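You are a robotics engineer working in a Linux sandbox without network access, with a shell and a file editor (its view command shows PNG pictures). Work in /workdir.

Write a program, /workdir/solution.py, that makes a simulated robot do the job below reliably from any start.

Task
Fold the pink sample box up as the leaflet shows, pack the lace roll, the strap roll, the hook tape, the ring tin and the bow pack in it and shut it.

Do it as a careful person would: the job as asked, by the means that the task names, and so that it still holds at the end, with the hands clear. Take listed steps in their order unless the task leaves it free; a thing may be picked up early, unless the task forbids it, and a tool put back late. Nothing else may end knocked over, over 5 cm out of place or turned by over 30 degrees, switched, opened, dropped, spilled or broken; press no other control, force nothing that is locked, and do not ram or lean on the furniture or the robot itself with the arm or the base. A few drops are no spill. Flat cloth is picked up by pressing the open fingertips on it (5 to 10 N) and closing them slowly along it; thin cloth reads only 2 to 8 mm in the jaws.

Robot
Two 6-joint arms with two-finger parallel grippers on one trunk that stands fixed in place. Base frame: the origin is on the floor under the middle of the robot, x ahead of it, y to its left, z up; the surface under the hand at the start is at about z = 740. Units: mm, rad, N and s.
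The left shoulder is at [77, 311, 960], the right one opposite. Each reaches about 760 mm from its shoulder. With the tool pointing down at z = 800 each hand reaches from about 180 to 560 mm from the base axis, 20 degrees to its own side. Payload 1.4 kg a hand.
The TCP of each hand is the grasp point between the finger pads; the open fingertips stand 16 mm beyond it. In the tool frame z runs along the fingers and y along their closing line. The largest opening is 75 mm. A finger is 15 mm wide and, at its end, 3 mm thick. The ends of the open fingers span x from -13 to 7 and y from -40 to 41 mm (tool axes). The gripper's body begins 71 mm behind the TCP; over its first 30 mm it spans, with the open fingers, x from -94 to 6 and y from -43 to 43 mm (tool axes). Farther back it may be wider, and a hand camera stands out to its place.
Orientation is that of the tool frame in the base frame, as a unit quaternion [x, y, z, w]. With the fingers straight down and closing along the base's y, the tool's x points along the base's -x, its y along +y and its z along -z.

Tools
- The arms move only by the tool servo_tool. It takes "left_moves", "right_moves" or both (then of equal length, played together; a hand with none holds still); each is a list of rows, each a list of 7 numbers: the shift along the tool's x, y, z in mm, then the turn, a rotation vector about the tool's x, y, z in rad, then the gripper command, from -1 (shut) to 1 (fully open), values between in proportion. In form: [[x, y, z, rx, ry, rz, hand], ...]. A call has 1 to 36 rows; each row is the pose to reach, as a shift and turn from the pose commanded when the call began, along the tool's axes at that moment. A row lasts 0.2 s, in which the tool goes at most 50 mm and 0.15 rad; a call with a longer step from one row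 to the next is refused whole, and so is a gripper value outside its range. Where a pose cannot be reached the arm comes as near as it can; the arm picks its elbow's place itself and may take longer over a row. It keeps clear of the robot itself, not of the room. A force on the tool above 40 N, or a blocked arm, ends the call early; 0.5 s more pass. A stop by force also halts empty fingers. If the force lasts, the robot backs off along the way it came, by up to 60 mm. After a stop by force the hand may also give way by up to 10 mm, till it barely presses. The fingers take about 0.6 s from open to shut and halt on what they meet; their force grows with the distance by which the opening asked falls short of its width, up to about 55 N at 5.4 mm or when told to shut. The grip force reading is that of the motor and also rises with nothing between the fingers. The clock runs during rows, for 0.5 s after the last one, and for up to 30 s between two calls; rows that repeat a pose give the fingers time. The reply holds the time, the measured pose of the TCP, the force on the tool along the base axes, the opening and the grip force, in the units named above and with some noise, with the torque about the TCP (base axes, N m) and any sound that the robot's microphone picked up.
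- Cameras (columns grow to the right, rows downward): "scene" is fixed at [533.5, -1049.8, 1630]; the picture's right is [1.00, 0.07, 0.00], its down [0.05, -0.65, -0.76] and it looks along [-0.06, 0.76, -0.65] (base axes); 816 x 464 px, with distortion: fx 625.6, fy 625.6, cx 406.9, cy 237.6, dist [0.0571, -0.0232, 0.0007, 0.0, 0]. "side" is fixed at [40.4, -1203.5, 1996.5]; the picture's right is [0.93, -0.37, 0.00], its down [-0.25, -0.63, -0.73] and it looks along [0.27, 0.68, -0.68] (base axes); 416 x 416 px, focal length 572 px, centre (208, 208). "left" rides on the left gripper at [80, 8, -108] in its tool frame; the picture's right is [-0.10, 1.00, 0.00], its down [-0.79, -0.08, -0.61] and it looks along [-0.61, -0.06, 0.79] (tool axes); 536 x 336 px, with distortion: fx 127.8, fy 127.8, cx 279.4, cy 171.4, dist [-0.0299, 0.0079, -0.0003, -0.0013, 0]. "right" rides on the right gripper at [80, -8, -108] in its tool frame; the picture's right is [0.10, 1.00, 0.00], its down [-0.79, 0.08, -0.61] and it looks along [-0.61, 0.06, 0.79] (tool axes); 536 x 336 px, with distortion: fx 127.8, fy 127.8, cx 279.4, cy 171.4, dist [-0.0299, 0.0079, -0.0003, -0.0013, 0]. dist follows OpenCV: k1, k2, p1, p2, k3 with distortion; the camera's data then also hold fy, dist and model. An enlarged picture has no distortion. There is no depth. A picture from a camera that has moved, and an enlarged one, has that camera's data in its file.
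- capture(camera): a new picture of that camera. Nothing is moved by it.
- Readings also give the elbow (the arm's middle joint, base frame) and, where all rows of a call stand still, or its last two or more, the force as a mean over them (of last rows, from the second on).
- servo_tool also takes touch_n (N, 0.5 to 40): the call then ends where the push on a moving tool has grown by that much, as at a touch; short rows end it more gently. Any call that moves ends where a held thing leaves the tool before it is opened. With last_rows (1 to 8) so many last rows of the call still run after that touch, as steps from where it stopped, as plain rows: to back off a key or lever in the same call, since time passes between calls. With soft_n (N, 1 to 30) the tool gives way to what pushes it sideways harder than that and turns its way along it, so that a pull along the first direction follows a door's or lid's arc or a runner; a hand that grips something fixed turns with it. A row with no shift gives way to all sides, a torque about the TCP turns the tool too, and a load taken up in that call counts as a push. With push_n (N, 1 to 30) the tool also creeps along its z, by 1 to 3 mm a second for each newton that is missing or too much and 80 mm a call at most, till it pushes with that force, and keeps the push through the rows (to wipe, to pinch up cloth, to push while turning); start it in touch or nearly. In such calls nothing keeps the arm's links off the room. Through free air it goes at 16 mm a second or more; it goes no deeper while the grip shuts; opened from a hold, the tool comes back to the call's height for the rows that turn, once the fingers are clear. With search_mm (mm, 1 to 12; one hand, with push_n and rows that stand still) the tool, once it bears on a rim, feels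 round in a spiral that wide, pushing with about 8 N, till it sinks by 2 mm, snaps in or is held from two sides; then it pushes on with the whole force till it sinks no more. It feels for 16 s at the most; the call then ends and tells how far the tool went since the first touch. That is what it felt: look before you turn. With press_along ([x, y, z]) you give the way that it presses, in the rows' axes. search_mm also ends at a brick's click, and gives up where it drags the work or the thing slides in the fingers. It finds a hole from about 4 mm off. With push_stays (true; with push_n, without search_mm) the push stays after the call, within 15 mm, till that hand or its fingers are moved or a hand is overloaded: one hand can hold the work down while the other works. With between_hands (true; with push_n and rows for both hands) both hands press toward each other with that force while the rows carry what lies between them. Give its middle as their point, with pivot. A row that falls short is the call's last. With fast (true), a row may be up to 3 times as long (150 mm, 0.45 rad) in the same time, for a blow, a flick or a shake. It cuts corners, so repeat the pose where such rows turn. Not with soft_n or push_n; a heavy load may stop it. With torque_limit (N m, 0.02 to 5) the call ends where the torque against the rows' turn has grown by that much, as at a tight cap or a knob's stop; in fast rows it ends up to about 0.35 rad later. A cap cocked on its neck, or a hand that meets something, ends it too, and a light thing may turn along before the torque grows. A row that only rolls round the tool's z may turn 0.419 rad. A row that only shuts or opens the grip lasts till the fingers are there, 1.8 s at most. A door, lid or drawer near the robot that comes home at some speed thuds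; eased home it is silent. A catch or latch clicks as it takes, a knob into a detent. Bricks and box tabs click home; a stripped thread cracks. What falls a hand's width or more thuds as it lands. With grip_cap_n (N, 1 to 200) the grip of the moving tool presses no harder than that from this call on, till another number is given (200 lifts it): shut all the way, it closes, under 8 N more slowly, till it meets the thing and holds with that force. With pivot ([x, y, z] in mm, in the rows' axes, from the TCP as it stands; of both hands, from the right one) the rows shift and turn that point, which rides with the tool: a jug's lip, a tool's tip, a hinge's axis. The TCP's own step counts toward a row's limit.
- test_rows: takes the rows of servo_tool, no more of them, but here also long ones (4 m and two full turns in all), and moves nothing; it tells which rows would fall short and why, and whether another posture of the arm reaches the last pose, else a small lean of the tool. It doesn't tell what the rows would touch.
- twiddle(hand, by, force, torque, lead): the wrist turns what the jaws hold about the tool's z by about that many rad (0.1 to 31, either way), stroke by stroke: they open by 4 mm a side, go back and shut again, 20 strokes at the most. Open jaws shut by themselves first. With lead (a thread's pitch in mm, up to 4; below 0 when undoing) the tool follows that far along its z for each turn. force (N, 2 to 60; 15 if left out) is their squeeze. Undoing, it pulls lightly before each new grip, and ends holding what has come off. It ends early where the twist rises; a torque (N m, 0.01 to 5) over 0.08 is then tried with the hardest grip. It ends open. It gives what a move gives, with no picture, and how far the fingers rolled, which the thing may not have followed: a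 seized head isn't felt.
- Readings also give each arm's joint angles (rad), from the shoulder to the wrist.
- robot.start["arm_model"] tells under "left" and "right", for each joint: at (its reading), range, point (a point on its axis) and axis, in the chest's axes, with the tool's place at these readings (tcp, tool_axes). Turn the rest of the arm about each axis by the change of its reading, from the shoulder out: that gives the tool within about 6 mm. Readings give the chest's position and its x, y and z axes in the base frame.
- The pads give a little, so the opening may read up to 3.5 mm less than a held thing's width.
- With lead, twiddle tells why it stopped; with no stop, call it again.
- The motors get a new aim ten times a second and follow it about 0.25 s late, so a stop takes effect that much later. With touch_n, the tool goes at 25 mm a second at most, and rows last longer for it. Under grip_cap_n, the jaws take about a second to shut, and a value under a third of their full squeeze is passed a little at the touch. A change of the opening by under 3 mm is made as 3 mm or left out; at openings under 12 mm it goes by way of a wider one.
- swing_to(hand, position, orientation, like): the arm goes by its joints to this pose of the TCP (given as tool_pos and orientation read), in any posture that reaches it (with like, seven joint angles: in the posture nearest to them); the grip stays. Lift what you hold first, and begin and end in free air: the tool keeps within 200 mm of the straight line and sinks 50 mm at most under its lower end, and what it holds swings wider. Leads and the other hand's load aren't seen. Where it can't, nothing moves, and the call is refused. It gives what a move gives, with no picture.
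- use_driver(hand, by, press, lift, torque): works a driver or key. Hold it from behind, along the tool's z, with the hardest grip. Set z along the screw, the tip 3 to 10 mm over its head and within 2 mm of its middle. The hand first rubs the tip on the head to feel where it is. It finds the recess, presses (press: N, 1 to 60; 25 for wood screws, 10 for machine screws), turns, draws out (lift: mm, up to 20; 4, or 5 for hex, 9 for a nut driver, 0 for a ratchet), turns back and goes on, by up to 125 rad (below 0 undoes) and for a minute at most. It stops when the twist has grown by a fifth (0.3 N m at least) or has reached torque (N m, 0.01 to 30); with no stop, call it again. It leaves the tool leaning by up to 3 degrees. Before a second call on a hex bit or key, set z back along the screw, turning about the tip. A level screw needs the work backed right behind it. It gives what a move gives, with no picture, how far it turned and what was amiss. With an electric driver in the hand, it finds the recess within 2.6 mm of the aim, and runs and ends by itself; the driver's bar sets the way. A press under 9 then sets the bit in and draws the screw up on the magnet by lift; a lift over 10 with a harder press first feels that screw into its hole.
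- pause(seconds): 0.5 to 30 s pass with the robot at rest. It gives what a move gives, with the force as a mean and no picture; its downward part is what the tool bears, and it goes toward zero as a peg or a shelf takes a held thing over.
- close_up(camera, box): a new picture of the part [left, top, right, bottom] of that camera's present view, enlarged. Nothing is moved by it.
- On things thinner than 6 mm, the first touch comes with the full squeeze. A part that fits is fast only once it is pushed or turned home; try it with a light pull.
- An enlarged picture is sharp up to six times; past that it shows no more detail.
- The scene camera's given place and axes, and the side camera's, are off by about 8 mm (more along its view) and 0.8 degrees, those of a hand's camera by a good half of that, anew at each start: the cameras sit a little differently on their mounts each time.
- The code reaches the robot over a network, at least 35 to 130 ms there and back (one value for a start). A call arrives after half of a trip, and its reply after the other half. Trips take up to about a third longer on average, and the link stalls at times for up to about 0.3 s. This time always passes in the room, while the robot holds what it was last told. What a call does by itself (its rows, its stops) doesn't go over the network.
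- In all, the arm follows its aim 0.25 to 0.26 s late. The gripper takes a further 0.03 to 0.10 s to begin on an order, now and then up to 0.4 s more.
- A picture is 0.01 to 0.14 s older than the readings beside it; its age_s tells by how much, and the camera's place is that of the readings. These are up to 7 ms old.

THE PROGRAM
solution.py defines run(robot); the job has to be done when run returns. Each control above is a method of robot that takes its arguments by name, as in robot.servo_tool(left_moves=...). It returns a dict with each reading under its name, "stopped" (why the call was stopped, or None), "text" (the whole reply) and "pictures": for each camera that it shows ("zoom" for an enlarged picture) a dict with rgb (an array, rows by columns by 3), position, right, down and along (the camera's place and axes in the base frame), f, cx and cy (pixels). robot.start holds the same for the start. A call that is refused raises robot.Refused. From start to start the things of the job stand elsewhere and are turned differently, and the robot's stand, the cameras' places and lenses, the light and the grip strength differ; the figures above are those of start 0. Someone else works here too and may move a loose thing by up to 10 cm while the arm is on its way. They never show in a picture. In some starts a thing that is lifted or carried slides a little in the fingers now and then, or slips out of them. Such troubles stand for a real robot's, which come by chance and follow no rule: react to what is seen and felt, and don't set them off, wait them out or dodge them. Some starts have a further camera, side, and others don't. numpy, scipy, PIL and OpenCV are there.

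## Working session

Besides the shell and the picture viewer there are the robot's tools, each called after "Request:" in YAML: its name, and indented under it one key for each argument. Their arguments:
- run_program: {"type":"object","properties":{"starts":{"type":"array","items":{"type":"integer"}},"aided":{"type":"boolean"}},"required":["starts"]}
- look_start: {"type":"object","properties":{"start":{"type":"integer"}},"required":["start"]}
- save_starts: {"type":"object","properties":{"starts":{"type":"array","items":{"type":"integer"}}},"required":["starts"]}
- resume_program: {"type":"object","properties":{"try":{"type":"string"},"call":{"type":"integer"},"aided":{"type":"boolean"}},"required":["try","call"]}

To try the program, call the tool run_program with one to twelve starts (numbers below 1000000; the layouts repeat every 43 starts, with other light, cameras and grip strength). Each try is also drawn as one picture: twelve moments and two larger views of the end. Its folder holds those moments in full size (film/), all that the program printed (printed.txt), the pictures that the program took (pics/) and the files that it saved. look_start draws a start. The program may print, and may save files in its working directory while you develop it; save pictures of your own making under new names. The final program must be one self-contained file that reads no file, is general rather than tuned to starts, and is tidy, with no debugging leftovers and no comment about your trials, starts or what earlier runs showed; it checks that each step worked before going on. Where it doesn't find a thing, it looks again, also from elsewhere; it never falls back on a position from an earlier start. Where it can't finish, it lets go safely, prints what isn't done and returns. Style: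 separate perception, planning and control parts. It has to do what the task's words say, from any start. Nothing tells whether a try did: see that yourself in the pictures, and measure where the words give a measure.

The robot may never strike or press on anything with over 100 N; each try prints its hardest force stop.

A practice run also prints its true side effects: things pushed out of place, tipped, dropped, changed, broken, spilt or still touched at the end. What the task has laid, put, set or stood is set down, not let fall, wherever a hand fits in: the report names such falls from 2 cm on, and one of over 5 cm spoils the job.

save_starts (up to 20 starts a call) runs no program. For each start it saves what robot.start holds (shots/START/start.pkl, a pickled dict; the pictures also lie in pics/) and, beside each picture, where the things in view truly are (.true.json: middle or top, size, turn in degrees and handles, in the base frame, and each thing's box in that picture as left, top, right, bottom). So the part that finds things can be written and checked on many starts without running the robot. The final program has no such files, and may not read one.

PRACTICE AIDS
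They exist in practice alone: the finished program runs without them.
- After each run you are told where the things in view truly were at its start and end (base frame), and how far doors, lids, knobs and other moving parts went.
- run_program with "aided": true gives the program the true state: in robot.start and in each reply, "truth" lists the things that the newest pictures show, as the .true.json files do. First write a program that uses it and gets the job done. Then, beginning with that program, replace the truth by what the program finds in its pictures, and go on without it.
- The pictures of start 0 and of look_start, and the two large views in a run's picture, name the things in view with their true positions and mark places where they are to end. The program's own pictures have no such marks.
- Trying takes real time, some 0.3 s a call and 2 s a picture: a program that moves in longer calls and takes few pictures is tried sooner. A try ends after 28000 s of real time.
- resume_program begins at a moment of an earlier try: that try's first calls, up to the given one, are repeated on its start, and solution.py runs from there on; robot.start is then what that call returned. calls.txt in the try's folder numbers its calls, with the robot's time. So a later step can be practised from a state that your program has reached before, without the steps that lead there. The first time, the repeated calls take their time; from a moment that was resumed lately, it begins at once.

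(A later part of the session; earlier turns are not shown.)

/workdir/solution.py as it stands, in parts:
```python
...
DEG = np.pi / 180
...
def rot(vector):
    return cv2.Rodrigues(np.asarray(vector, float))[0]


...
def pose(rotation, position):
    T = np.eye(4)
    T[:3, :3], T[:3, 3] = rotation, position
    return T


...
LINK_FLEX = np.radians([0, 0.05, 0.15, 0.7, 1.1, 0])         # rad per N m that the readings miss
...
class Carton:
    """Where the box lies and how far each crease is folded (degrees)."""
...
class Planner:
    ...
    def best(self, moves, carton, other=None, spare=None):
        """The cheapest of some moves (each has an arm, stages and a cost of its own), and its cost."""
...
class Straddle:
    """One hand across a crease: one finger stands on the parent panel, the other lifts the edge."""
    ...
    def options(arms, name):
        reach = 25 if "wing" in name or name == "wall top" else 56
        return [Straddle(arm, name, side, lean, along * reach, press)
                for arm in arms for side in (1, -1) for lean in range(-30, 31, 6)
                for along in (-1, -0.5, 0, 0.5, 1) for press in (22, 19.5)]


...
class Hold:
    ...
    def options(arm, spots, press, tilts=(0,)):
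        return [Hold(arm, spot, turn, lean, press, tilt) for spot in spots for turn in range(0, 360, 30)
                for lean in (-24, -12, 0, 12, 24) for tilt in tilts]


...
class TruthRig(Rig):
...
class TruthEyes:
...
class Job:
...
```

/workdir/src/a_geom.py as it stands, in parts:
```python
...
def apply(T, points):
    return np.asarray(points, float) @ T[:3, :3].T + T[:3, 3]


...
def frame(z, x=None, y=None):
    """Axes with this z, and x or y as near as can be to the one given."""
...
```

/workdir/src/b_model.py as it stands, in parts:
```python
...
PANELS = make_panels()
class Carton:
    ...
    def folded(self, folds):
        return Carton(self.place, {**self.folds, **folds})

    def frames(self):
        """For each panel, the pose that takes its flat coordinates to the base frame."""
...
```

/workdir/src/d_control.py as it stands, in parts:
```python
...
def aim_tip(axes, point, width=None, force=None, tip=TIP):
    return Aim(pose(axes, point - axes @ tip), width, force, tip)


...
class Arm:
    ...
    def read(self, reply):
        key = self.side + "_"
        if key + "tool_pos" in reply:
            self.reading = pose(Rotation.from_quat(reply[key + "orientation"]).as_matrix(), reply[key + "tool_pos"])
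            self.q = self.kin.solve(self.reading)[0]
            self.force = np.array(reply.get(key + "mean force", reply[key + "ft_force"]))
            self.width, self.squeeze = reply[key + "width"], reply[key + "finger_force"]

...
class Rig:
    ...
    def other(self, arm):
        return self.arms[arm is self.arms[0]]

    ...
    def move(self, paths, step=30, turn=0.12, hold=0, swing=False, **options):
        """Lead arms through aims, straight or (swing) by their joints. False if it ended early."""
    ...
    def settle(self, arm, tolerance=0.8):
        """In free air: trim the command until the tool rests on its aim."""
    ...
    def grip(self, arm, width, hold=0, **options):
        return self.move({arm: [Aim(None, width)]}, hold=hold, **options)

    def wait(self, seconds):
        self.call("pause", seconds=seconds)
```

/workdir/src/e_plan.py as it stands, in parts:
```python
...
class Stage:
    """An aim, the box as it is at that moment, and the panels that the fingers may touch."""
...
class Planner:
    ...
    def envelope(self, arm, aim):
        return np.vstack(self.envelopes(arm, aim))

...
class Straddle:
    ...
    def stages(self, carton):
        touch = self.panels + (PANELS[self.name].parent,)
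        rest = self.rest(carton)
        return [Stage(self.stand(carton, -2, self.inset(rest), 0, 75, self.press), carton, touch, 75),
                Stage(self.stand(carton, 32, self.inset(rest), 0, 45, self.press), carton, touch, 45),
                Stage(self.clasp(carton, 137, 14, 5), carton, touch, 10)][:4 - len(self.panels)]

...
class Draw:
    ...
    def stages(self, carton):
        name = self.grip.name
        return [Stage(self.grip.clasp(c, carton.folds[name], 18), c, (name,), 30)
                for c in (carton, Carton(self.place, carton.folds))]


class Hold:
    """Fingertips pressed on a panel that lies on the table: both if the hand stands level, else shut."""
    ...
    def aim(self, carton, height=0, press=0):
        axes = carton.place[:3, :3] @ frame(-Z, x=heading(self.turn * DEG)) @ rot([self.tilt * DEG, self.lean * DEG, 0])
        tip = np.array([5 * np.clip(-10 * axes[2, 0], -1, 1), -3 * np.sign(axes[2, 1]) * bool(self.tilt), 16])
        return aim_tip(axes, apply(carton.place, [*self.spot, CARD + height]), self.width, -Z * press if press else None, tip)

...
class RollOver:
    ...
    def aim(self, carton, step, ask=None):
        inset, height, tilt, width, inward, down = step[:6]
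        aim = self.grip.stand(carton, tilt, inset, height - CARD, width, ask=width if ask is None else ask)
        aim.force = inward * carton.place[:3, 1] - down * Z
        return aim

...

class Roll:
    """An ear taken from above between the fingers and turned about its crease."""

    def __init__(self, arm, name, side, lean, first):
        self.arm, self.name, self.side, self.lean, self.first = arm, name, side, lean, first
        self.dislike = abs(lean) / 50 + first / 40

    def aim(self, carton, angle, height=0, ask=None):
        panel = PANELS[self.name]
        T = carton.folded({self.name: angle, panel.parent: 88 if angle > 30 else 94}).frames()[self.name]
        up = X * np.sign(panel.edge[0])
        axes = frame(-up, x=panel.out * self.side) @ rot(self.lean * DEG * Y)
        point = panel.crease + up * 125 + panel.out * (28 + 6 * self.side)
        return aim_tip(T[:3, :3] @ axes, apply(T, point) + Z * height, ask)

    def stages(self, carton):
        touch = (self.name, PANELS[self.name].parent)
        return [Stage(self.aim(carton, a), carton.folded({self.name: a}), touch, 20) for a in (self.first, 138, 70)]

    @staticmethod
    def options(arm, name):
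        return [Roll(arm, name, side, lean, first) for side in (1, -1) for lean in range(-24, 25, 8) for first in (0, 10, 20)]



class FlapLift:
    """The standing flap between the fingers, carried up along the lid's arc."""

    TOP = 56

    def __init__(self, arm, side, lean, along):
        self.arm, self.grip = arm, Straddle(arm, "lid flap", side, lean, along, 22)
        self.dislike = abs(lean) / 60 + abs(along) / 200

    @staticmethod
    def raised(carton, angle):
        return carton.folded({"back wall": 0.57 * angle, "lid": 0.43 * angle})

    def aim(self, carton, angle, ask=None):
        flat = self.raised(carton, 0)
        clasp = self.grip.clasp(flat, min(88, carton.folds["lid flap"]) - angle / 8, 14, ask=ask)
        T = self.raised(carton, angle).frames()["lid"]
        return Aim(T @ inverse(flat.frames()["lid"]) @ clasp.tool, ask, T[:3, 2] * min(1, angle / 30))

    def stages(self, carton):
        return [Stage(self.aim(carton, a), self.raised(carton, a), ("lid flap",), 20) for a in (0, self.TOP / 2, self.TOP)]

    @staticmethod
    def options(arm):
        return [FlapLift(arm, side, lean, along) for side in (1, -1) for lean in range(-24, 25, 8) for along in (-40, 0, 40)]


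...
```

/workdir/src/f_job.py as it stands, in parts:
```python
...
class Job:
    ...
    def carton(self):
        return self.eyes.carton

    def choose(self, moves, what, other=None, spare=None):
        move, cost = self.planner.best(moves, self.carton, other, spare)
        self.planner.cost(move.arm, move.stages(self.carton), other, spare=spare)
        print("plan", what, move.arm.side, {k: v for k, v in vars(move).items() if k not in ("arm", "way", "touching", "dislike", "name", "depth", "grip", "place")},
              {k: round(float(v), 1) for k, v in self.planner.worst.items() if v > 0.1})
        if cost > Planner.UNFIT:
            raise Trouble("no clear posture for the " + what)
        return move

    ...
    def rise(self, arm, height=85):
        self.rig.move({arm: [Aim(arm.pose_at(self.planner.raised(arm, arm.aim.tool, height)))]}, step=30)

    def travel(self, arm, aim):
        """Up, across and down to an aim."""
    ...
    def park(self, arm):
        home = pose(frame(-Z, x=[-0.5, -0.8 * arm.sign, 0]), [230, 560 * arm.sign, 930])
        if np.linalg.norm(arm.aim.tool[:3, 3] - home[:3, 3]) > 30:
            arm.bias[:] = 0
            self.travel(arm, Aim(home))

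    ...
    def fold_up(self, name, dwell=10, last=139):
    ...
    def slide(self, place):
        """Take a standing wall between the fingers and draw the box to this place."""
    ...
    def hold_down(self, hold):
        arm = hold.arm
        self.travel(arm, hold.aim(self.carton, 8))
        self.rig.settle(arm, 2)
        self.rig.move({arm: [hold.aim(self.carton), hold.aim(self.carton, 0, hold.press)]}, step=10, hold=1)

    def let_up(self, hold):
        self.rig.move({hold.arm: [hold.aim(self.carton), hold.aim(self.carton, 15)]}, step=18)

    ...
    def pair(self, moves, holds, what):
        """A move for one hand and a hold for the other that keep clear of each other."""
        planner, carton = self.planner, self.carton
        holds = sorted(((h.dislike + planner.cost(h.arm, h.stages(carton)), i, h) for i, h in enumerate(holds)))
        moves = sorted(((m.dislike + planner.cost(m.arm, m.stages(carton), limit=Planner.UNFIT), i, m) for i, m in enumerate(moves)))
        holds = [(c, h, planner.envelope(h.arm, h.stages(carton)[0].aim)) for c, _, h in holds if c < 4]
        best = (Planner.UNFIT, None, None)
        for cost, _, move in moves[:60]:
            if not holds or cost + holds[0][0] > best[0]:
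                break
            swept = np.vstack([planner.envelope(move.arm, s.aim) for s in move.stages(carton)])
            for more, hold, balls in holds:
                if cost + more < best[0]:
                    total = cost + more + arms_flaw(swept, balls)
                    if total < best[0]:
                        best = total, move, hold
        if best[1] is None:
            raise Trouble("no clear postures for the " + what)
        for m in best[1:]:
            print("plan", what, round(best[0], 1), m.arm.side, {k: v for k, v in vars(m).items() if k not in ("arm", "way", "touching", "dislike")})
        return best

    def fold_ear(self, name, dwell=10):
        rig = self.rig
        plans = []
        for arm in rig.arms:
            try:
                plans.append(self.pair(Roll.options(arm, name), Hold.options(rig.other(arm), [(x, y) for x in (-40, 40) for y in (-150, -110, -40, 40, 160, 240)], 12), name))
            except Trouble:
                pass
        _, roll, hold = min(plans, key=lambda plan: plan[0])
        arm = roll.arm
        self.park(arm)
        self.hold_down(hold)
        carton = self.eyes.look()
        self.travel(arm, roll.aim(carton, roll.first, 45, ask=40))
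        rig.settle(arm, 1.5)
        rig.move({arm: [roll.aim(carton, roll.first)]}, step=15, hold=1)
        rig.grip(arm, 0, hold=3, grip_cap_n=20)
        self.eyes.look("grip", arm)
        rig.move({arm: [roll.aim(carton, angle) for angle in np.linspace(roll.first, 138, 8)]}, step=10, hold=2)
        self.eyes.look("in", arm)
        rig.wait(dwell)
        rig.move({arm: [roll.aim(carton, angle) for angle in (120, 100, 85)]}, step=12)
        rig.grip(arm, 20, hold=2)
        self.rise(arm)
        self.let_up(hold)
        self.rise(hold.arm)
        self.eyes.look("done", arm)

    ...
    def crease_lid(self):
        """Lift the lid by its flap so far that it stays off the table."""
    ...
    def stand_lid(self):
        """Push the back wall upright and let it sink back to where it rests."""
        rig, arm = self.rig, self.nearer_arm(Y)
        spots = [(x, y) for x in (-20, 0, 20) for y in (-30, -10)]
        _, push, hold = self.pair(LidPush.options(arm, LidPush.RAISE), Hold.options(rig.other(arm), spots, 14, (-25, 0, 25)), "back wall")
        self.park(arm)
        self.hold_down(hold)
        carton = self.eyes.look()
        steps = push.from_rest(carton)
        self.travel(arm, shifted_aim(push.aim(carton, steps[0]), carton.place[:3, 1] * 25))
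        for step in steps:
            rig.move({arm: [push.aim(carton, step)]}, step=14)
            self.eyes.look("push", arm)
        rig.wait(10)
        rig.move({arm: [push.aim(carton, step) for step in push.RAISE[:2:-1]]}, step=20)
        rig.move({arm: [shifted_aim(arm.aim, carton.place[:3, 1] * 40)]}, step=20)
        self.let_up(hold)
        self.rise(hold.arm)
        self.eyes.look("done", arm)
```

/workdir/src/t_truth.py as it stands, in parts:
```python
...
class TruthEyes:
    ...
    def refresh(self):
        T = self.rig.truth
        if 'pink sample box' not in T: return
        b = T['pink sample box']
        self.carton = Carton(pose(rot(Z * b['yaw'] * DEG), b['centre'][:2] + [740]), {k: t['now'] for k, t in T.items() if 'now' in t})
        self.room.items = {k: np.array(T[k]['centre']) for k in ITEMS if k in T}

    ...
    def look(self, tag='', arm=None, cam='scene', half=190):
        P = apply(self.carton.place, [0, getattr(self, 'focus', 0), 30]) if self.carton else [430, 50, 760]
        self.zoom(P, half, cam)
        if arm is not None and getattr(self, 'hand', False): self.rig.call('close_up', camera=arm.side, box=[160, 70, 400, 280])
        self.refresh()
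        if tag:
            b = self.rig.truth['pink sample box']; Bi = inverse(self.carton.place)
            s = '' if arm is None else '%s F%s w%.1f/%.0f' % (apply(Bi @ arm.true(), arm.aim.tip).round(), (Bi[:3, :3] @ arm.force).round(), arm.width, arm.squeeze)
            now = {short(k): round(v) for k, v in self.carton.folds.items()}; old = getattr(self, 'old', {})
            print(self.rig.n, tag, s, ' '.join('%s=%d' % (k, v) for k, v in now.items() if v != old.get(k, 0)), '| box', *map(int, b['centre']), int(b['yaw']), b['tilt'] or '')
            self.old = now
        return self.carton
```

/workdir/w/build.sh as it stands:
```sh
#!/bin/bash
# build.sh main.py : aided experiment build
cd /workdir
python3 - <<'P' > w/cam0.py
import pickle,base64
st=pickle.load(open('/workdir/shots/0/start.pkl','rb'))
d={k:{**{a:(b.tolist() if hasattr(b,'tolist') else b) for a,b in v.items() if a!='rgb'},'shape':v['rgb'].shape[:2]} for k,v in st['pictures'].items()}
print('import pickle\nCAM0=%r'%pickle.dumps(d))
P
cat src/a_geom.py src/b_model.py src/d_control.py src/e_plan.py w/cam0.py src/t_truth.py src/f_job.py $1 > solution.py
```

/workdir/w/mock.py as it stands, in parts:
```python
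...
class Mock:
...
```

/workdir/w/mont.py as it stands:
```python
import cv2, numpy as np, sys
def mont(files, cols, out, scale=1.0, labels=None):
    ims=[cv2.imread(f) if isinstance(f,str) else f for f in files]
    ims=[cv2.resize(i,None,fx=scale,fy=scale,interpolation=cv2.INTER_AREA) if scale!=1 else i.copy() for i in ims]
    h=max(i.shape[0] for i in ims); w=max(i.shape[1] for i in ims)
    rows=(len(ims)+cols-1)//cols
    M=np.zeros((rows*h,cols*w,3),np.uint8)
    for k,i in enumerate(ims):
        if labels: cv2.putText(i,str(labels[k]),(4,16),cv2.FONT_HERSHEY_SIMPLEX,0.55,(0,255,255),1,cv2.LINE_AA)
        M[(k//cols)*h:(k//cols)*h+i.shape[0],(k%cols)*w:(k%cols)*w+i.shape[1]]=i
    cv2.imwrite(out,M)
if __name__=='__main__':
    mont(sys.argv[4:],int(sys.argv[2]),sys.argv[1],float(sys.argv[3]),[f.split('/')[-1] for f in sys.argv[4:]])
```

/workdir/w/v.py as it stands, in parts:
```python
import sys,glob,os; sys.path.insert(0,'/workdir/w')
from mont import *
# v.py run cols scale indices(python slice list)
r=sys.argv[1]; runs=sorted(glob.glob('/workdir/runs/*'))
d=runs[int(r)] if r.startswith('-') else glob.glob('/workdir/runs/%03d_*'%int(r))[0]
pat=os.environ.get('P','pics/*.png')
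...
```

```bash
cd /workdir; cat > w/maps.py <<'E'
import sys,runpy,pickle,numpy as np,io,contextlib,time
sys.path.insert(0,'/workdir/w')
from mock import Mock
ns=runpy.run_path('/workdir/solution.py'); globals().update(ns)
m=Mock(0,ns); rig=TruthRig(m)
for a in rig.arms: a.mount=np.eye(4); a.offsets=np.zeros(6); a.flex=LINK_FLEX.copy()
eyes=TruthEyes(rig); job=Job(rig,eyes); job.room.items={}; job.room.foot=900
def cost(op,x,y,yaw,folds):
    eyes.carton=Carton(pose(rot(Z*yaw*DEG),[x,y,740]),folds)
    with contextlib.redirect_stdout(io.StringIO()):
        try: return op()
        except Trouble: return 99
def st(name): return lambda: job.planner.best(Straddle.options(rig.arms,name),job.carton)[1]
W={'right side':82,'left side':82}; E={**W,**{s+' '+f+' ear':80 for s in('left','right') for f in('front','back')}}
F={**E,'right side':89,'left side':89,'left front ear':90,'right front ear':90,'front wall':90,'wall top':85,'inner wall':95}
ops={'rs':(st('right side'),{}),'ls':(st('left side'),{}),'rw':(st('right lid wing'),F),'lw':(st('left lid wing'),F),'flap':(st('lid flap'),{**F,'right lid wing':80,'left lid wing':80})}
if __name__=='__main__':
  for k in sys.argv[1:]:
    op,f=ops[k]; print(k)
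    for yaw in (155,180,205):
        for y in (-20,60,140): print(yaw,'%4d'%y,' '.join('%5.1f'%min(99,cost(op,x,y,yaw,f)) for x in (340,380,420,460,500)))
E
time (python3 w/maps.py rw lw > /tmp/a & python3 w/maps.py rs ls > /tmp/b; wait); paste /tmp/a /tmp/b
```

```text
real	0m1.090s
user	0m1.212s
sys	0m0.218s
```

```bash
cd /workdir; sed -i "s/globals().update(ns)/globals().update({k:v for k,v in ns.items() if not k.startswith('__')})/" w/maps.py; time (python3 w/maps.py rw lw > /tmp/a & python3 w/maps.py rs ls > /tmp/b; wait); paste /tmp/a /tmp/b
```

```text
rw	rs
155  -20  24.0  24.0   2.8   0.8   0.5	155  -20  14.9   0.9   0.5   0.9   1.9
155   60  23.0  22.9  14.2   0.7   0.3	155   60   4.3   3.4   1.0   1.8   3.1
155  140  23.3  22.9  18.7   1.0   0.4	155  140   2.3   2.0  14.2   3.4  25.1
180  -20  21.1  16.3   2.2  21.9  24.8	180  -20  23.8  22.6  15.2   3.9  23.3
180   60  20.3  19.9   2.8   3.5  24.5	180   60  21.6  20.8  14.2   3.3  23.7
180  140  21.9  21.0  15.2   3.7  24.8	180  140  20.3  20.4   3.1   3.0  24.0
205  -20   4.8  22.5  25.0  29.4  40.0	205  -20  15.4   1.4   0.7   1.0   2.4
205   60  21.9  25.5  29.4  29.4  30.1	205   60  14.2   0.7   0.4   0.8   1.9
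205  140   2.0  19.5  27.8  27.7  28.4	205  140   2.0   0.5   0.4   0.9   2.0
lw	ls
155  -20   0.7   0.2   0.4   0.7   1.0	155  -20   0.3   0.6   0.9   2.4  22.7
155   60   0.5   0.1   0.3   0.6   0.9	155   60   0.4   0.7   2.0  22.4  24.1
155  140   0.5   0.1   0.3   0.6   0.9	155  140   1.0   2.0   4.2  25.9  25.6
180  -20   1.2   1.6   2.1  21.5  55.8	180  -20   1.0   1.5  21.7  31.9  53.3
180   60   1.0   1.4   2.0  25.7  47.5	180   60   0.9   1.4  20.0  28.4  53.1
180  140   1.0   1.4  21.2  32.5  49.0	180  140   0.8   1.2   1.8  22.7  50.6
205  -20   2.2  25.2  31.1  42.6  55.0	205  -20   0.4   0.6   1.3  21.4  23.4
205   60  23.3  26.0  26.4  30.5  42.9	205   60   0.3   0.5   0.8   1.7  21.9
205  140  23.7  24.7  24.5  25.6  34.5	205  140   0.3   0.5   0.9   1.3  21.1
real	1m5.377s
user	1m58.337s
sys	0m0.064s
```

```bash
cd /workdir; cat > w/x1.py <<'E'
def run(robot):
    rig=TruthRig(robot); job=Job(rig,TruthEyes(rig)); job.eyes.look(); job.eyes.look(cam='side')
    for k,v in {'left front ear':90,'left side':89,'right side':89,'right front ear':90,'left back ear':81,'right back ear':81,'wall top':81,'front wall':90,'inner wall':98}.items(): rig.truth.setdefault(k,{'now':v})
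    job.eyes.refresh(); job.eyes.hand=True
    job.slide(pose(rot(Z*160*DEG),[500,75,740]))
    job.eyes.focus=120
    for n in ('right lid wing','left lid wing'): job.fold_up(n)
    job.slide(pose(rot(Z*180*DEG),[425,40,740]))
    job.crease_lid(); job.stand_lid()
    job.park(rig.arms[0]); job.park(rig.arms[1]); job.eyes.look('end')
E
w/build.sh w/x1.py; python3 - <<'E'
import sys; sys.path.insert(0,'/workdir/w')
from maps import *
job.room.foot=665
for p in ((500,75,160),(490,75,165)):
  for n in ('right lid wing','left lid wing'):
    eyes.carton=Carton(pose(rot(Z*p[2]*DEG),[p[0],p[1],740]),{**F,'lid flap':84}); job.choose(Straddle.options(rig.arms,n),n)
  print(apply(eyes.carton.place,[71,216,0]))
E
```

```text
plan right lid wing right {'side': 1, 'lean': -6, 'along': -25, 'effort': 1.08, 'press': 23.76, 'panels': ('right lid wing',)} {'reach': 0.6}
plan left lid wing right {'side': -1, 'lean': 6, 'along': 25, 'effort': 1.08, 'press': 21.060000000000002, 'panels': ('left lid wing',)} {'lead': 0.6}
[ 359.41 -103.69  740.  ]
plan right lid wing right {'side': 1, 'lean': -12, 'along': -12.5, 'effort': 1.08, 'press': 23.76, 'panels': ('right lid wing',)} {'reach': 0.7, 'lead': 0.2, 'trunk': 0.2}
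plan left lid wing right {'side': -1, 'lean': 0, 'along': 25, 'effort': 1.08, 'press': 21.060000000000002, 'panels': ('left lid wing',)} {'lead': 1.3}
[ 365.51 -115.26  740.  ]
```

Request:
resume_program:
  try: "040_start0"
  call: 543
  aided: true

```text
start 0: the program ran to its end; ended at 1053 s after 166 calls; force stops 0; side effects: none; picture: runs/042_start0/film.png
truly, at the start (base frame, mm): pink sample box middle [466.0, 69.0, 741.0], turned -167.0 degrees; lace roll middle [466.0, 343.0, 752.0], turned 137.0 degrees; pink sample box inside top [467.0, 67.0, 743.0], turned -167.0 degrees; strap roll middle [613.0, 293.0, 749.0], turned 169.0 degrees; hook tape middle [696.0, -281.0, 754.0], turned 41.0 degrees; ring tin middle [546.0, -323.0, 750.0], turned -33.0 degrees; bow pack middle [530.0, -407.0, 751.0], turned -65.0 degrees; pink sample box right lid wing middle [400.0, -158.0, 741.0], turned to 0.0 degrees (shut 90.0, open 0.0); pink sample box right back ear middle [368.0, -60.0, 741.0], turned to 0.0 degrees (shut 90.0, open 0.0); pink sample box lid middle [511.0, -130.0, 741.0], turned to 0.0 degrees (shut 90.0, open 0.0); pink sample box lid flap middle [532.0, -222.0, 741.0], turned to 0.0 degrees (shut 90.0, open 0.0); pink sample box back wall middle [489.0, -33.0, 741.0], turned to -0.0 degrees (shut 90.0, open 0.0); pink sample box right side middle [345.0, 41.0, 741.0], turned to 0.0 degrees (shut 90.0, open 0.0); pink sample box inner wall middle [432.0, 220.0, 741.0], turned to 0.0 degrees (shut 90.0, open 0.0); pink sample box left lid wing middle [623.0, -107.0, 741.0], turned to 0.0 degrees (shut 90.0, open 0.0); pink sample box wall top middle [438.0, 196.0, 741.0], turned to -0.0 degrees (shut 90.0,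 open 0.0)
truly, at the end (base frame, mm): pink sample box middle [423.0, 64.0, 741.0], turned 172.0 degrees; lace roll middle [466.0, 343.0, 752.0], turned 137.0 degrees; pink sample box inside top [423.0, 62.0, 743.0], turned 172.0 degrees; strap roll middle [613.0, 293.0, 749.0], turned 169.0 degrees; hook tape middle [696.0, -281.0, 754.0], turned 41.0 degrees; ring tin middle [546.0, -323.0, 750.0], turned -33.0 degrees; bow pack middle [530.0, -407.0, 751.0], turned -65.0 degrees
truly, parts that move: pink sample box right lid wing turns from 90 (shut) to 0 (open) degrees: 0 at the start, 0 to 152.1 on the way, 79 at the end; pink sample box right back ear turns from 90 (shut) to 0 (open) degrees: 0 at the start, 0 to 80.7 on the way, 80.6 at the end; pink sample box lid turns from 90 (shut) to 0 (open) degrees: 0 at the start, -0.5 to 87.6 on the way, 46.3 at the end; pink sample box lid flap turns from 90 (shut) to 0 (open) degrees: 0 at the start, 0 to 84 on the way, 79.3 at the end; pink sample box back wall turns from 90 (shut) to 0 (open) degrees: -0 at the start, -0.5 to 24.5 on the way, 7.6 at the end; pink sample box right side turns from 90 (shut) to 0 (open) degrees: 0 at the start, 0 to 89.3 on the way, 89.3 at the end; pink sample box inner wall turns from 90 (shut) to 0 (open) degrees: 0 at the start, 0 to 95.7 on the way, 87.8 at the end; pink sample box left lid wing turns from 90 (shut) to 0 (open) degrees: 0 at the start, 0 to 153.6 on the way, 79.1 at the end
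 85. 226.  14.] F[1. 1. 7.] w2.4/28 rlw=139 | box 496 74 742 160 
49 done [101. 228.  61.] F[ 0.  1. -3.] w25.3/0 rlw=81 | box 497 73 741 160 
plan left lid wing right {'side': -1, 'lean': 0, 'along': 25, 'effort': 1.08, 'press': 21.060000000000002, 'panels': ('left lid wing',)} {'lead': 0.6}
slack -1.2 60 tilt [-78. 239.  10.] F[ 1.  3. 22.] w53.2/8 llw=55 | box 498 73 742 160 
64 free [-71. 240.  19.] F[6. 4. 0.] w75.0/0 llw=24 | box 498 73 742 160 
slack 2.0 73 tilt [-71. 240.  10.] F[ 0.  2. 25.] w40.6/0 llw=95 | box 500 72 742 160 
77 flush [-90. 240.  19.] F[1. 1. 6.] w2.5/14 llw=122 | box 500 74 742 160 
80 over [-85. 240.  16.] F[2. 1. 9.] w2.4/27 llw=140 | box 502 74 742 160 
85 done [-96. 244.  58.] F[ 0. -0. -1.] w25.3/0 llw=81 | box 502 75 741 160 
plan slide left {} {}
98 slid [101.  -0.  87.] F[ 0.  0. -2.] w25.3/0  | box 425 39 742 179 
plan lid 1.3 right {'grip': <<run_path>.Straddle object at 0x7fcad44f2b70>}
plan lid 1.3 left {'spot': (-30, 10), 'turn': 60, 'lean': 12, 'tilt': 0, 'press': 12, 'width': 60}
109 grip [ 40. 280.  13.] F[-1. -0.  0.] w2.4/24  | box 426 39 741 179 
112 lifted [ 46. 193. 161.] F[ 2.  3. -2.] w2.4/24 bw=24 lid=35 lf=74 | box 426 39 741 180 
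119 done [ 59. 262. 105.] F[-1.  1.  0.] w25.3/0 bw=7 lid=13 lf=79 | box 426 39 741 180 
plan back wall 1.4 right {'grip': <<run_path>.Straddle object at 0x7fcad44e11d0>, 'steps': [(8, 4, 0, -30, 0.3, 0), (17, 13, 0, -30, 0.8, 0), (26, 19, 0, -30, 1, 0), (35, 25, 131, -30, 1.3, 0), (48, 32, 125, -30, 1.5, 0), (62, 33, 95, -30, 2, 0.5), (78, 27, 62, -30, 3, 1.5), (90, 25, 45, -28, 4, 2)]}
plan back wall 1.4 left {'spot': (-20, -10), 'turn': 30, 'lean': 12, 'tilt': 25, 'press': 14, 'width': 0}
133 push [  1. 261.  39.] F[-3.  1. -1.] w0.0/17 wt=91 iw=88 | box 426 39 742 180 
136 push [  1. 246.  71.] F[-0.  1. -2.] w0.0/17 bw=13 lid=19 | box 426 39 742 180 
139 push [  1. 221. 110.] F[-2.  1. -1.] w0.0/18 bw=19 lid=27 | box 426 39 743 180 1
142 push [  0. 186. 143.] F[ 6.  3. -1.] w0.0/17 lbe=81 bw=22 lid=38 | box 426 40 745 180 3
145 push [  2. 134. 159.] F[1. 1. 0.] w0.0/17 lid=60 | box 427 40 746 180 3
148 push [  3.  92. 137.] F[ 7.  4. -0.] w0.0/17 lid=81 | box 427 40 745 180 3
151 push [-3. 94. 99.] F[-0.  4.  2.] w0.0/17 lid=87 | box 424 48 742 176 
154 push [-12. 101.  82.] F[ 9. 10.  4.] w0.0/17 bw=21 lid=88 rlw=80 | box 423 63 741 172 
161 done [-37. 248. 140.] F[ 2. -0. -0.] w0.0/17 rbe=81 bw=8 lid=46 llw=79 | box 423 64 741 172 
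166 end  rlw=79 | box 423 64 741 172
```

```bash
cd /workdir; head -12 runs/042_start0/printed.txt | cut -c1-170; G=1.3 python3 w/v.py 42 4 0.45 '-22:-4:2' 
```

```text
plan slide left {} {}
12 slid [100.  -5.  85.] F[-0. -0. -2.] w25.3/0 rs=89 rfe=90 rbe=80 ls=89 lfe=90 lbe=80 fw=89 wt=83 iw=96 lf=84 rlw=1 | box 498 72 742 160 
plan right lid wing right {'side': 1, 'lean': -12, 'along': -12.5, 'effort': 1.08, 'press': 23.76, 'panels': ('right lid wing',)} {'reach': 0.8}
slack -0.1 25 tilt [ 71. 228.   8.] F[ 3.  4. 29.] w56.1/8 rlw=52 llw=8 | box 498 72 742 160 
29 free [ 70. 228.  14.] F[1. 2. 1.] w75.0/0 rlw=22 | box 498 72 742 160 
slack -1.0 37 tilt [ 67. 227.   5.] F[ 3.  3. 26.] w32.2/0 rlw=110 | box 498 72 742 160 
41 flush [ 89. 225.  16.] F[-2. -1.  5.] w2.9/8 rlw=123 | box 496 73 742 160 
44 over [ 85. 226.  14.] F[1. 1. 7.] w2.4/28 rlw=139 | box 496 74 742 160 
49 done [101. 228.  61.] F[ 0.  1. -3.] w25.3/0 rlw=81 | box 497 73 741 160 
plan left lid wing right {'side': -1, 'lean': 0, 'along': 25, 'effort': 1.08, 'press': 21.060000000000002, 'panels': ('left lid wing',)} {'lead': 0.6}
slack -1.2 60 tilt [-78. 239.  10.] F[ 1.  3. 22.] w53.2/8 llw=55 | box 498 73 742 160 
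64 free [-71. 240.  19.] F[6. 4. 0.] w75.0/0 llw=24 | box 498 73 742 160 
/workdir/runs/042_start0 58
```

View /workdir/w/m.png

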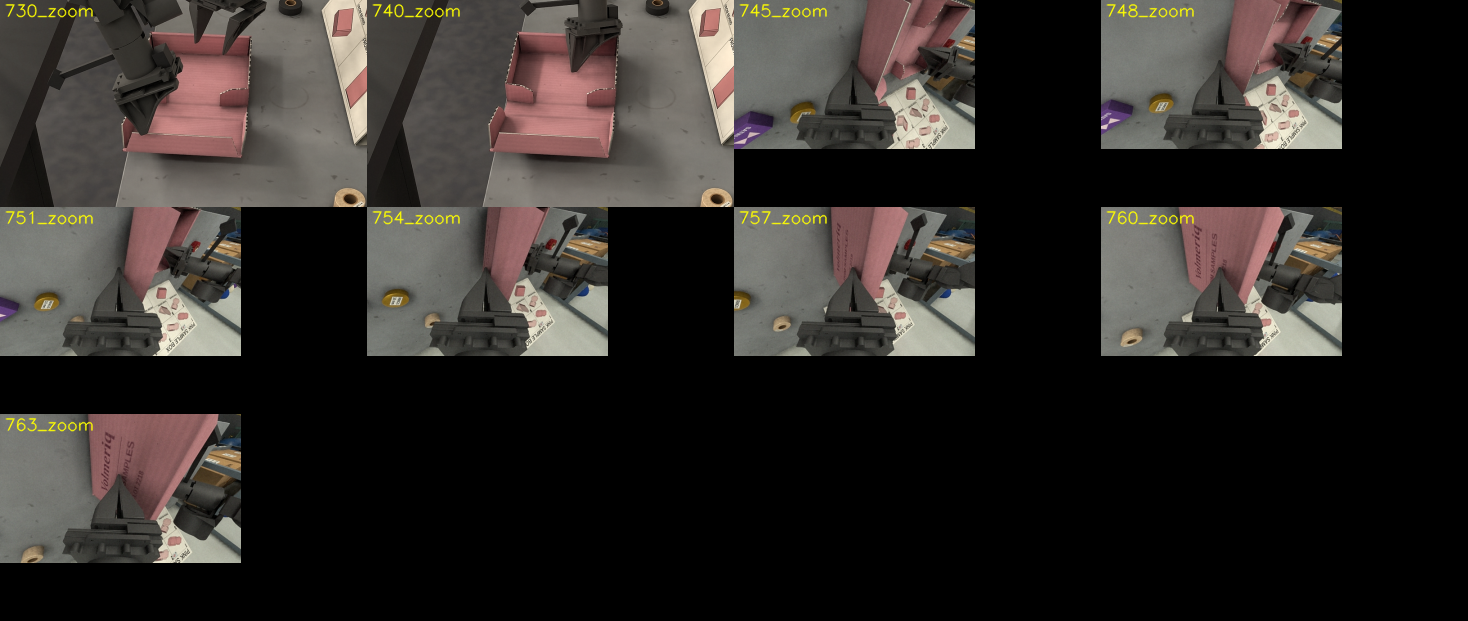

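```bash
cd /workdir; G=1.3 python3 w/v.py 42 4 0.45 '-17:-4:2' -1 -3
```

```text
/workdir/runs/042_start0 58
```

View /workdir/w/m.png

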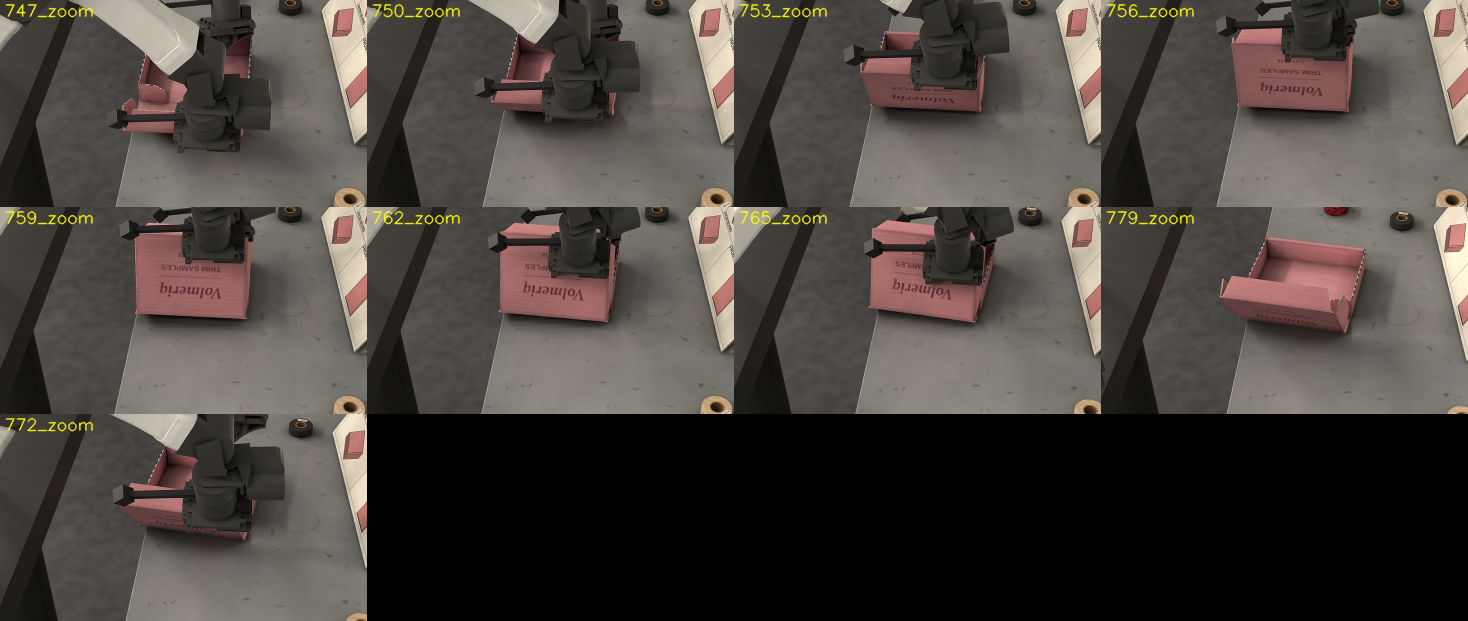

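```bash
cd /workdir; sed -n 639,643p runs/042_start0/calls.txt; cat > w/x2.py <<'E'
def run(robot):
    rig=TruthRig(robot); job=Job(rig,TruthEyes(rig)); job.eyes.look(); job.eyes.look(cam='side')
    for k,v in {'left front ear':90,'left side':89,'right side':89,'right front ear':90,'left back ear':81,'right back ear':81,'wall top':81,'front wall':90,'inner wall':98,'left lid wing':80,'right lid wing':80,'lid flap':84}.items(): rig.truth.setdefault(k,{'now':v})
    job.eyes.refresh(); job.eyes.hand=True
    name='right back ear'
    moves=[Roll(a,name,s,l,80) for a in rig.arms for s in (1,-1) for l in range(-24,25,8)]
    roll=job.choose(moves,name); arm=roll.arm; job.park(rig.other(arm))
    hold=job.choose(Hold.options(rig.other(arm),[(x,y) for x in (-40,0,40) for y in (-40,-20,200,240)],12),'hold',np.vstack([job.planner.envelope(arm,s.aim) for s in roll.stages(job.carton)]))
    job.park(arm); job.hold_down(hold); carton=job.eyes.look()
    job.travel(arm, roll.aim(carton, 80, 45, ask=30)); rig.settle(arm,1.5)
    rig.move({arm: [roll.aim(carton, 80)]}, step=15, hold=1)
    for dw in (20,30,60):
        rig.grip(arm, 0, hold=3, grip_cap_n=25)
        rig.move({arm: [roll.aim(carton, a) for a in (100,120,142)]}, step=10, hold=2)
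        job.eyes.look('in',arm)
        for _ in range(dw//10): rig.wait(10)
        rig.move({arm: [roll.aim(carton, a) for a in (120, 100, 88)]}, step=12)
        rig.grip(arm, 30, hold=3); job.eyes.look('free %d'%dw,arm); print(job.carton.folds[name])
    rig.wait(20); job.eyes.look('later',arm); print(job.carton.folds[name])
    job.rise(arm); job.let_up(hold); job.rise(hold.arm)
E
w/build.sh w/x2.py;  python3 w/mock.py 0 'box=(425,39,179),rs=89,ls=89,rfe=90,lfe=90,rbe=80,lbe=80,fw=90,wt=83,iw=96,lf=84,rlw=80,llw=80' 2>&1 | grep -E "plan|rror|route|cpu|File|Trouble"
```

```text
639 961.4 s servo_tool
640 961.4 s close_up
641 961.5 s close_up
642 968.6 s servo_tool
643 969.9 s servo_tool
plan right back ear left {'side': -1, 'lean': 0, 'first': 80} {}
plan hold right {'spot': (-40, 240), 'turn': 0, 'lean': 0, 'tilt': 0, 'press': 12, 'width': 60} {'card': 0.2, 'arms': 1.1}
cpu 1.4683959484100342
```

Request:
resume_program:
  try: "042_start0"
  call: 641
  aided: true

```text
start 0: the program ran to its end; ended at 1160 s after 56 calls; force stops 0; side effects: none; picture: runs/043_start0/film.png
truly, at the start (base frame, mm): pink sample box middle [466.0, 69.0, 741.0], turned -167.0 degrees; lace roll middle [466.0, 343.0, 752.0], turned 137.0 degrees; pink sample box inside top [467.0, 67.0, 743.0], turned -167.0 degrees; strap roll middle [613.0, 293.0, 749.0], turned 169.0 degrees; hook tape middle [696.0, -281.0, 754.0], turned 41.0 degrees; ring tin middle [546.0, -323.0, 750.0], turned -33.0 degrees; bow pack middle [530.0, -407.0, 751.0], turned -65.0 degrees; pink sample box right lid wing middle [400.0, -158.0, 741.0], turned to 0.0 degrees (shut 90.0, open 0.0); pink sample box right back ear middle [368.0, -60.0, 741.0], turned to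 0.0 degrees (shut 90.0, open 0.0); pink sample box lid middle [511.0, -130.0, 741.0], turned to 0.0 degrees (shut 90.0, open 0.0); pink sample box lid flap middle [532.0, -222.0, 741.0], turned to 0.0 degrees (shut 90.0, open 0.0); pink sample box back wall middle [489.0, -33.0, 741.0], turned to -0.0 degrees (shut 90.0, open 0.0); pink sample box right side middle [345.0, 41.0, 741.0], turned to 0.0 degrees (shut 90.0, open 0.0); pink sample box inner wall middle [432.0, 220.0, 741.0], turned to 0.0 degrees (shut 90.0, open 0.0); pink sample box left lid wing middle [623.0, -107.0, 741.0], turned to 0.0 degrees (shut 90.0, open 0.0); pink sample box wall top middle [438.0, 196.0, 741.0], turned to -0.0 degrees (shut 90.0, open 0.0)
truly, at the end (base frame, mm): pink sample box middle [427.0, 39.0, 742.0], turned 179.0 degrees; lace roll middle [466.0, 343.0, 752.0], turned 137.0 degrees; pink sample box inside top [427.0, 38.0, 743.0], turned 179.0 degrees; strap roll middle [613.0, 293.0, 749.0], turned 169.0 degrees; hook tape middle [696.0, -281.0, 754.0], turned 41.0 degrees; ring tin middle [546.0, -323.0, 750.0], turned -33.0 degrees; bow pack middle [530.0, -407.0, 751.0], turned -65.0 degrees; pink sample box right back ear middle [349.0, -40.0, 765.0], turned to 84.5 degrees (shut 90.0, open 0.0); pink sample box lid flap middle [423.0, -242.0, 760.0], turned to 83.2 degrees (shut 90.0, open 0.0); pink sample box left lid wing middle [524.0, -168.0, 759.0], turned to 81.2 degrees (shut 90.0, open 0.0); pink sample box right side middle [325.0, 41.0, 765.0], turned to 88.8 degrees (shut 90.0, open 0.0); pink sample box lid middle [424.0, -164.0, 741.0], turned to 0.9 degrees (shut 90.0, open 0.0); pink sample box back wall middle [425.0, -65.0, 742.0], turned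 to -1.2 degrees (shut 90.0, open 0.0); pink sample box right lid wing middle [324.0, -165.0, 759.0], turned to 80.8 degrees (shut 90.0, open 0.0); pink sample box left back ear middle [503.0, -44.0, 765.0], turned to 80.2 degrees (shut 90.0, open 0.0); pink sample box wall top middle [428.0, 118.0, 787.0], turned to 83.3 degrees (shut 90.0, open 0.0)
truly, parts that move: pink sample box right lid wing turns from 90 (shut) to 0 (open) degrees: 0 at the start, 0 to 152.1 on the way, 80.8 at the end; pink sample box right back ear turns from 90 (shut) to 0 (open) degrees: 0 at the start, 0 to 141.4 on the way, 84.5 at the end; pink sample box lid turns from 90 (shut) to 0 (open) degrees: 0 at the start, -0.5 to 1.8 on the way, 0.9 at the end; pink sample box lid flap turns from 90 (shut) to 0 (open) degrees: 0 at the start, 0 to 83.8 on the way, 83.2 at the end; pink sample box back wall turns from 90 (shut) to 0 (open) degrees: -0 at the start, -2.2 to -0 on the way, -1.2 at the end; pink sample box right side turns from 90 (shut) to 0 (open) degrees: 0 at the start, 0 to 89 on the way, 88.8 at the end; pink sample box inner wall turns from 90 (shut) to 0 (open) degrees: 0 at the start, 0 to 95.7 on the way, 95.7 at the end; pink sample box left lid wing turns from 90 (shut) to 0 (open) degrees: 0 at the start, 0 to 153.6 on the way, 81.2 at the end
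plan right back ear left {'side': -1, 'lean': 0, 'first': 80} {}
plan hold right {'spot': (-40, 240), 'turn': 0, 'lean': 0, 'tilt': 0, 'press': 12, 'width': 60} {'card': 0.2, 'arms': 1.1}
19 in [87. 63. 23.] F[-4.  5. -3.] w2.4/29 rs=89 rfe=90 rbe=141 ls=89 lfe=90 lbe=80 fw=89 wt=83 iw=96 bw=-2 lid=2 lf=83 rlw=81 llw=81 | box 426 39 742 179 
25 free 20 [81. 81. 24.] F[ 2. -2.  0.] w30.4/0 rbe=84 bw=-1 lid=1 | box 426 39 742 179 
84.3
29 in [87. 63. 24.] F[-4.  4. -2.] w2.4/29 rbe=141 bw=-2 | box 426 39 742 179 
36 free 30 [81. 80. 24.] F[ 2. -2.  0.] w30.4/0 rbe=84 bw=-1 | box 426 39 742 179 
84.4
40 in [88. 62. 25.] F[-3.  3. -2.] w2.4/29 rbe=141 lid=0 | box 427 39 742 179 
50 free 60 [81. 80. 24.] F[-1.  2. -0.] w30.4/0 rbe=84 lid=1 | box 427 39 742 179 
84.5
53 later [81. 80. 24.] F[-1.  1. -0.] w30.4/0  | box 427 39 742 179 
84.5
```

```bash
cd /workdir; python3 - <<'E'
p='src/e_plan.py'; s=open(p).read()
a=s.index('class Roll:'); b=s.index('class FlapLift')
s=s[:a]+'''class Roll:
    """An ear taken from above between the fingers and turned about its crease."""

    def __init__(self, arm, name, side, lean, first):
        self.arm, self.name, self.side, self.lean, self.first = arm, name, side, lean, first
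        self.last = 154 if "back" in name else 143
        self.dislike = abs(lean) / 50 + (first % 30) / 40

    def aim(self, carton, angle, height=0, ask=None):
        panel = PANELS[self.name]
        T = carton.folded({self.name: angle, panel.parent: 88 if angle > 30 else 94}).frames()[self.name]
        up = X * np.sign(panel.edge[0])
        axes = frame(-up, x=panel.out * self.side) @ rot(self.lean * DEG * Y)
        point = panel.crease + up * 125 + panel.out * (34 + 6 * self.side)
        return aim_tip(T[:3, :3] @ axes, apply(T, point) + Z * height, ask)

    def stages(self, carton):
        touch = (self.name, PANELS[self.name].parent)
        return [Stage(self.aim(carton, a), carton.folded({self.name: a}), touch, 20) for a in (self.first, self.last, 70)]

    @staticmethod
    def options(arm, name, rest):
        firsts = (0, 10, 20) if rest < 30 else (rest,)
        return [Roll(arm, name, side, lean, first) for side in (1, -1) for lean in range(-24, 25, 8) for first in firsts]


'''+s[b:]
open(p,'w').write(s)
p='src/f_job.py'; s=open(p).read()
s=s.replace("Roll.options(arm, name), Hold.options(rig.other(arm), [(x, y) for x in (-40, 40) for y in (-150, -110, -40, 40, 160, 240)], 12)",
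 "Roll.options(arm, name, self.carton.folds[name]), Hold.options(rig.other(arm), [(x, y) for x in (-40, 40) for y in (-150, -110, -40, 40, 160, 240) if y > -80 or self.carton.folds['front wall'] < 10], 12)")
s=s.replace("np.linspace(roll.first, 138, 8)","np.linspace(roll.first, roll.last, 8)").replace("def fold_ear(self, name, dwell=10)","def fold_ear(self, name, dwell=3)").replace("for angle in (120, 100, 85)]","for angle in (135, 115, 100, 90)]")
s=s.replace('''{k: v for k, v in vars(m).items() if k not in ("arm", "way", "touching", "dislike")}''','''{k: v for k, v in vars(getattr(m, 'grip', m)).items() if k in ("side", "lean", "along", "spot", "turn", "tilt", "first")}''')
s=s.replace('''if k not in ("arm", "way", "touching", "dislike", "name", "depth", "grip", "place")}''','''if k in ("side", "lean", "along", "spot", "turn", "tilt", "first")}''')
s=s.replace("spots = [(x, y) for x in (-20, 0, 20) for y in (-30, -10)]","spots = [(x, y) for x in (-20, 0, 20) for y in (-20, 0)]").replace("spots, 14, (-25, 0, 25)), \"back wall\")","spots, 16, (-25, 0, 25)), \"back wall\")")
open(p,'w').write(s)
p='src/t_truth.py'; s=open(p).read()
s=s.replace("old = getattr(self, 'old', {})","old = getattr(self, 'old', now)")
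open(p,'w').write(s)
E
cat > w/x1.py <<'E'
def run(robot):
    rig=TruthRig(robot); job=Job(rig,TruthEyes(rig)); job.eyes.look(); job.eyes.look(cam='side')
    for k,v in {'left front ear':90,'left side':89,'right side':89,'right front ear':90,'left back ear':81,'right back ear':81,'wall top':81,'front wall':90,'inner wall':98,'left lid wing':80,'right lid wing':80,'lid flap':84}.items(): rig.truth.setdefault(k,{'now':v})
    job.eyes.refresh(); job.eyes.hand=True; job.eyes.focus=80
    job.slide(pose(rot(Z*180*DEG),[400,30,740]))
    job.fold_ear('right back ear'); job.fold_ear('left back ear')
    job.crease_lid(); job.stand_lid()
    job.park(rig.arms[0]); job.park(rig.arms[1]); job.eyes.look('end')
E
w/build.sh w/x1.py;  python3 w/mock.py 0 'box=(400,30,180),rs=89,ls=89,rfe=90,lfe=90,rbe=80,lbe=80,fw=90,wt=83,iw=96,lf=84,rlw=80,llw=80' 2>&1 | grep -E "plan|rror|route|cpu|File|Trouble"
```

```text
plan slide right {} {}
plan right back ear 2.1 left {'side': -1, 'lean': -8, 'first': 80}
plan right back ear 2.1 right {'spot': (-40, 240), 'turn': 0, 'lean': 0, 'tilt': 0}
plan right back ear 3.2 right {'side': -1, 'lean': -24, 'first': 80}
plan right back ear 3.2 left {'spot': (-40, -40), 'turn': 90, 'lean': 24, 'tilt': 0}
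plan left back ear 3.2 left {'side': 1, 'lean': -24, 'first': 80}
plan left back ear 3.2 right {'spot': (-40, 240), 'turn': 90, 'lean': -24, 'tilt': 0}
plan lid 1.2 right {'side': -1, 'lean': -24, 'along': 40}
plan lid 1.2 left {'spot': (-30, 10), 'turn': 60, 'lean': 12, 'tilt': 0}
plan back wall 1.6 right {'side': -1, 'lean': 0, 'along': 0}
plan back wall 1.6 left {'spot': (-20, -20), 'turn': 30, 'lean': 12, 'tilt': 25}
cpu 13.2168869972229
```

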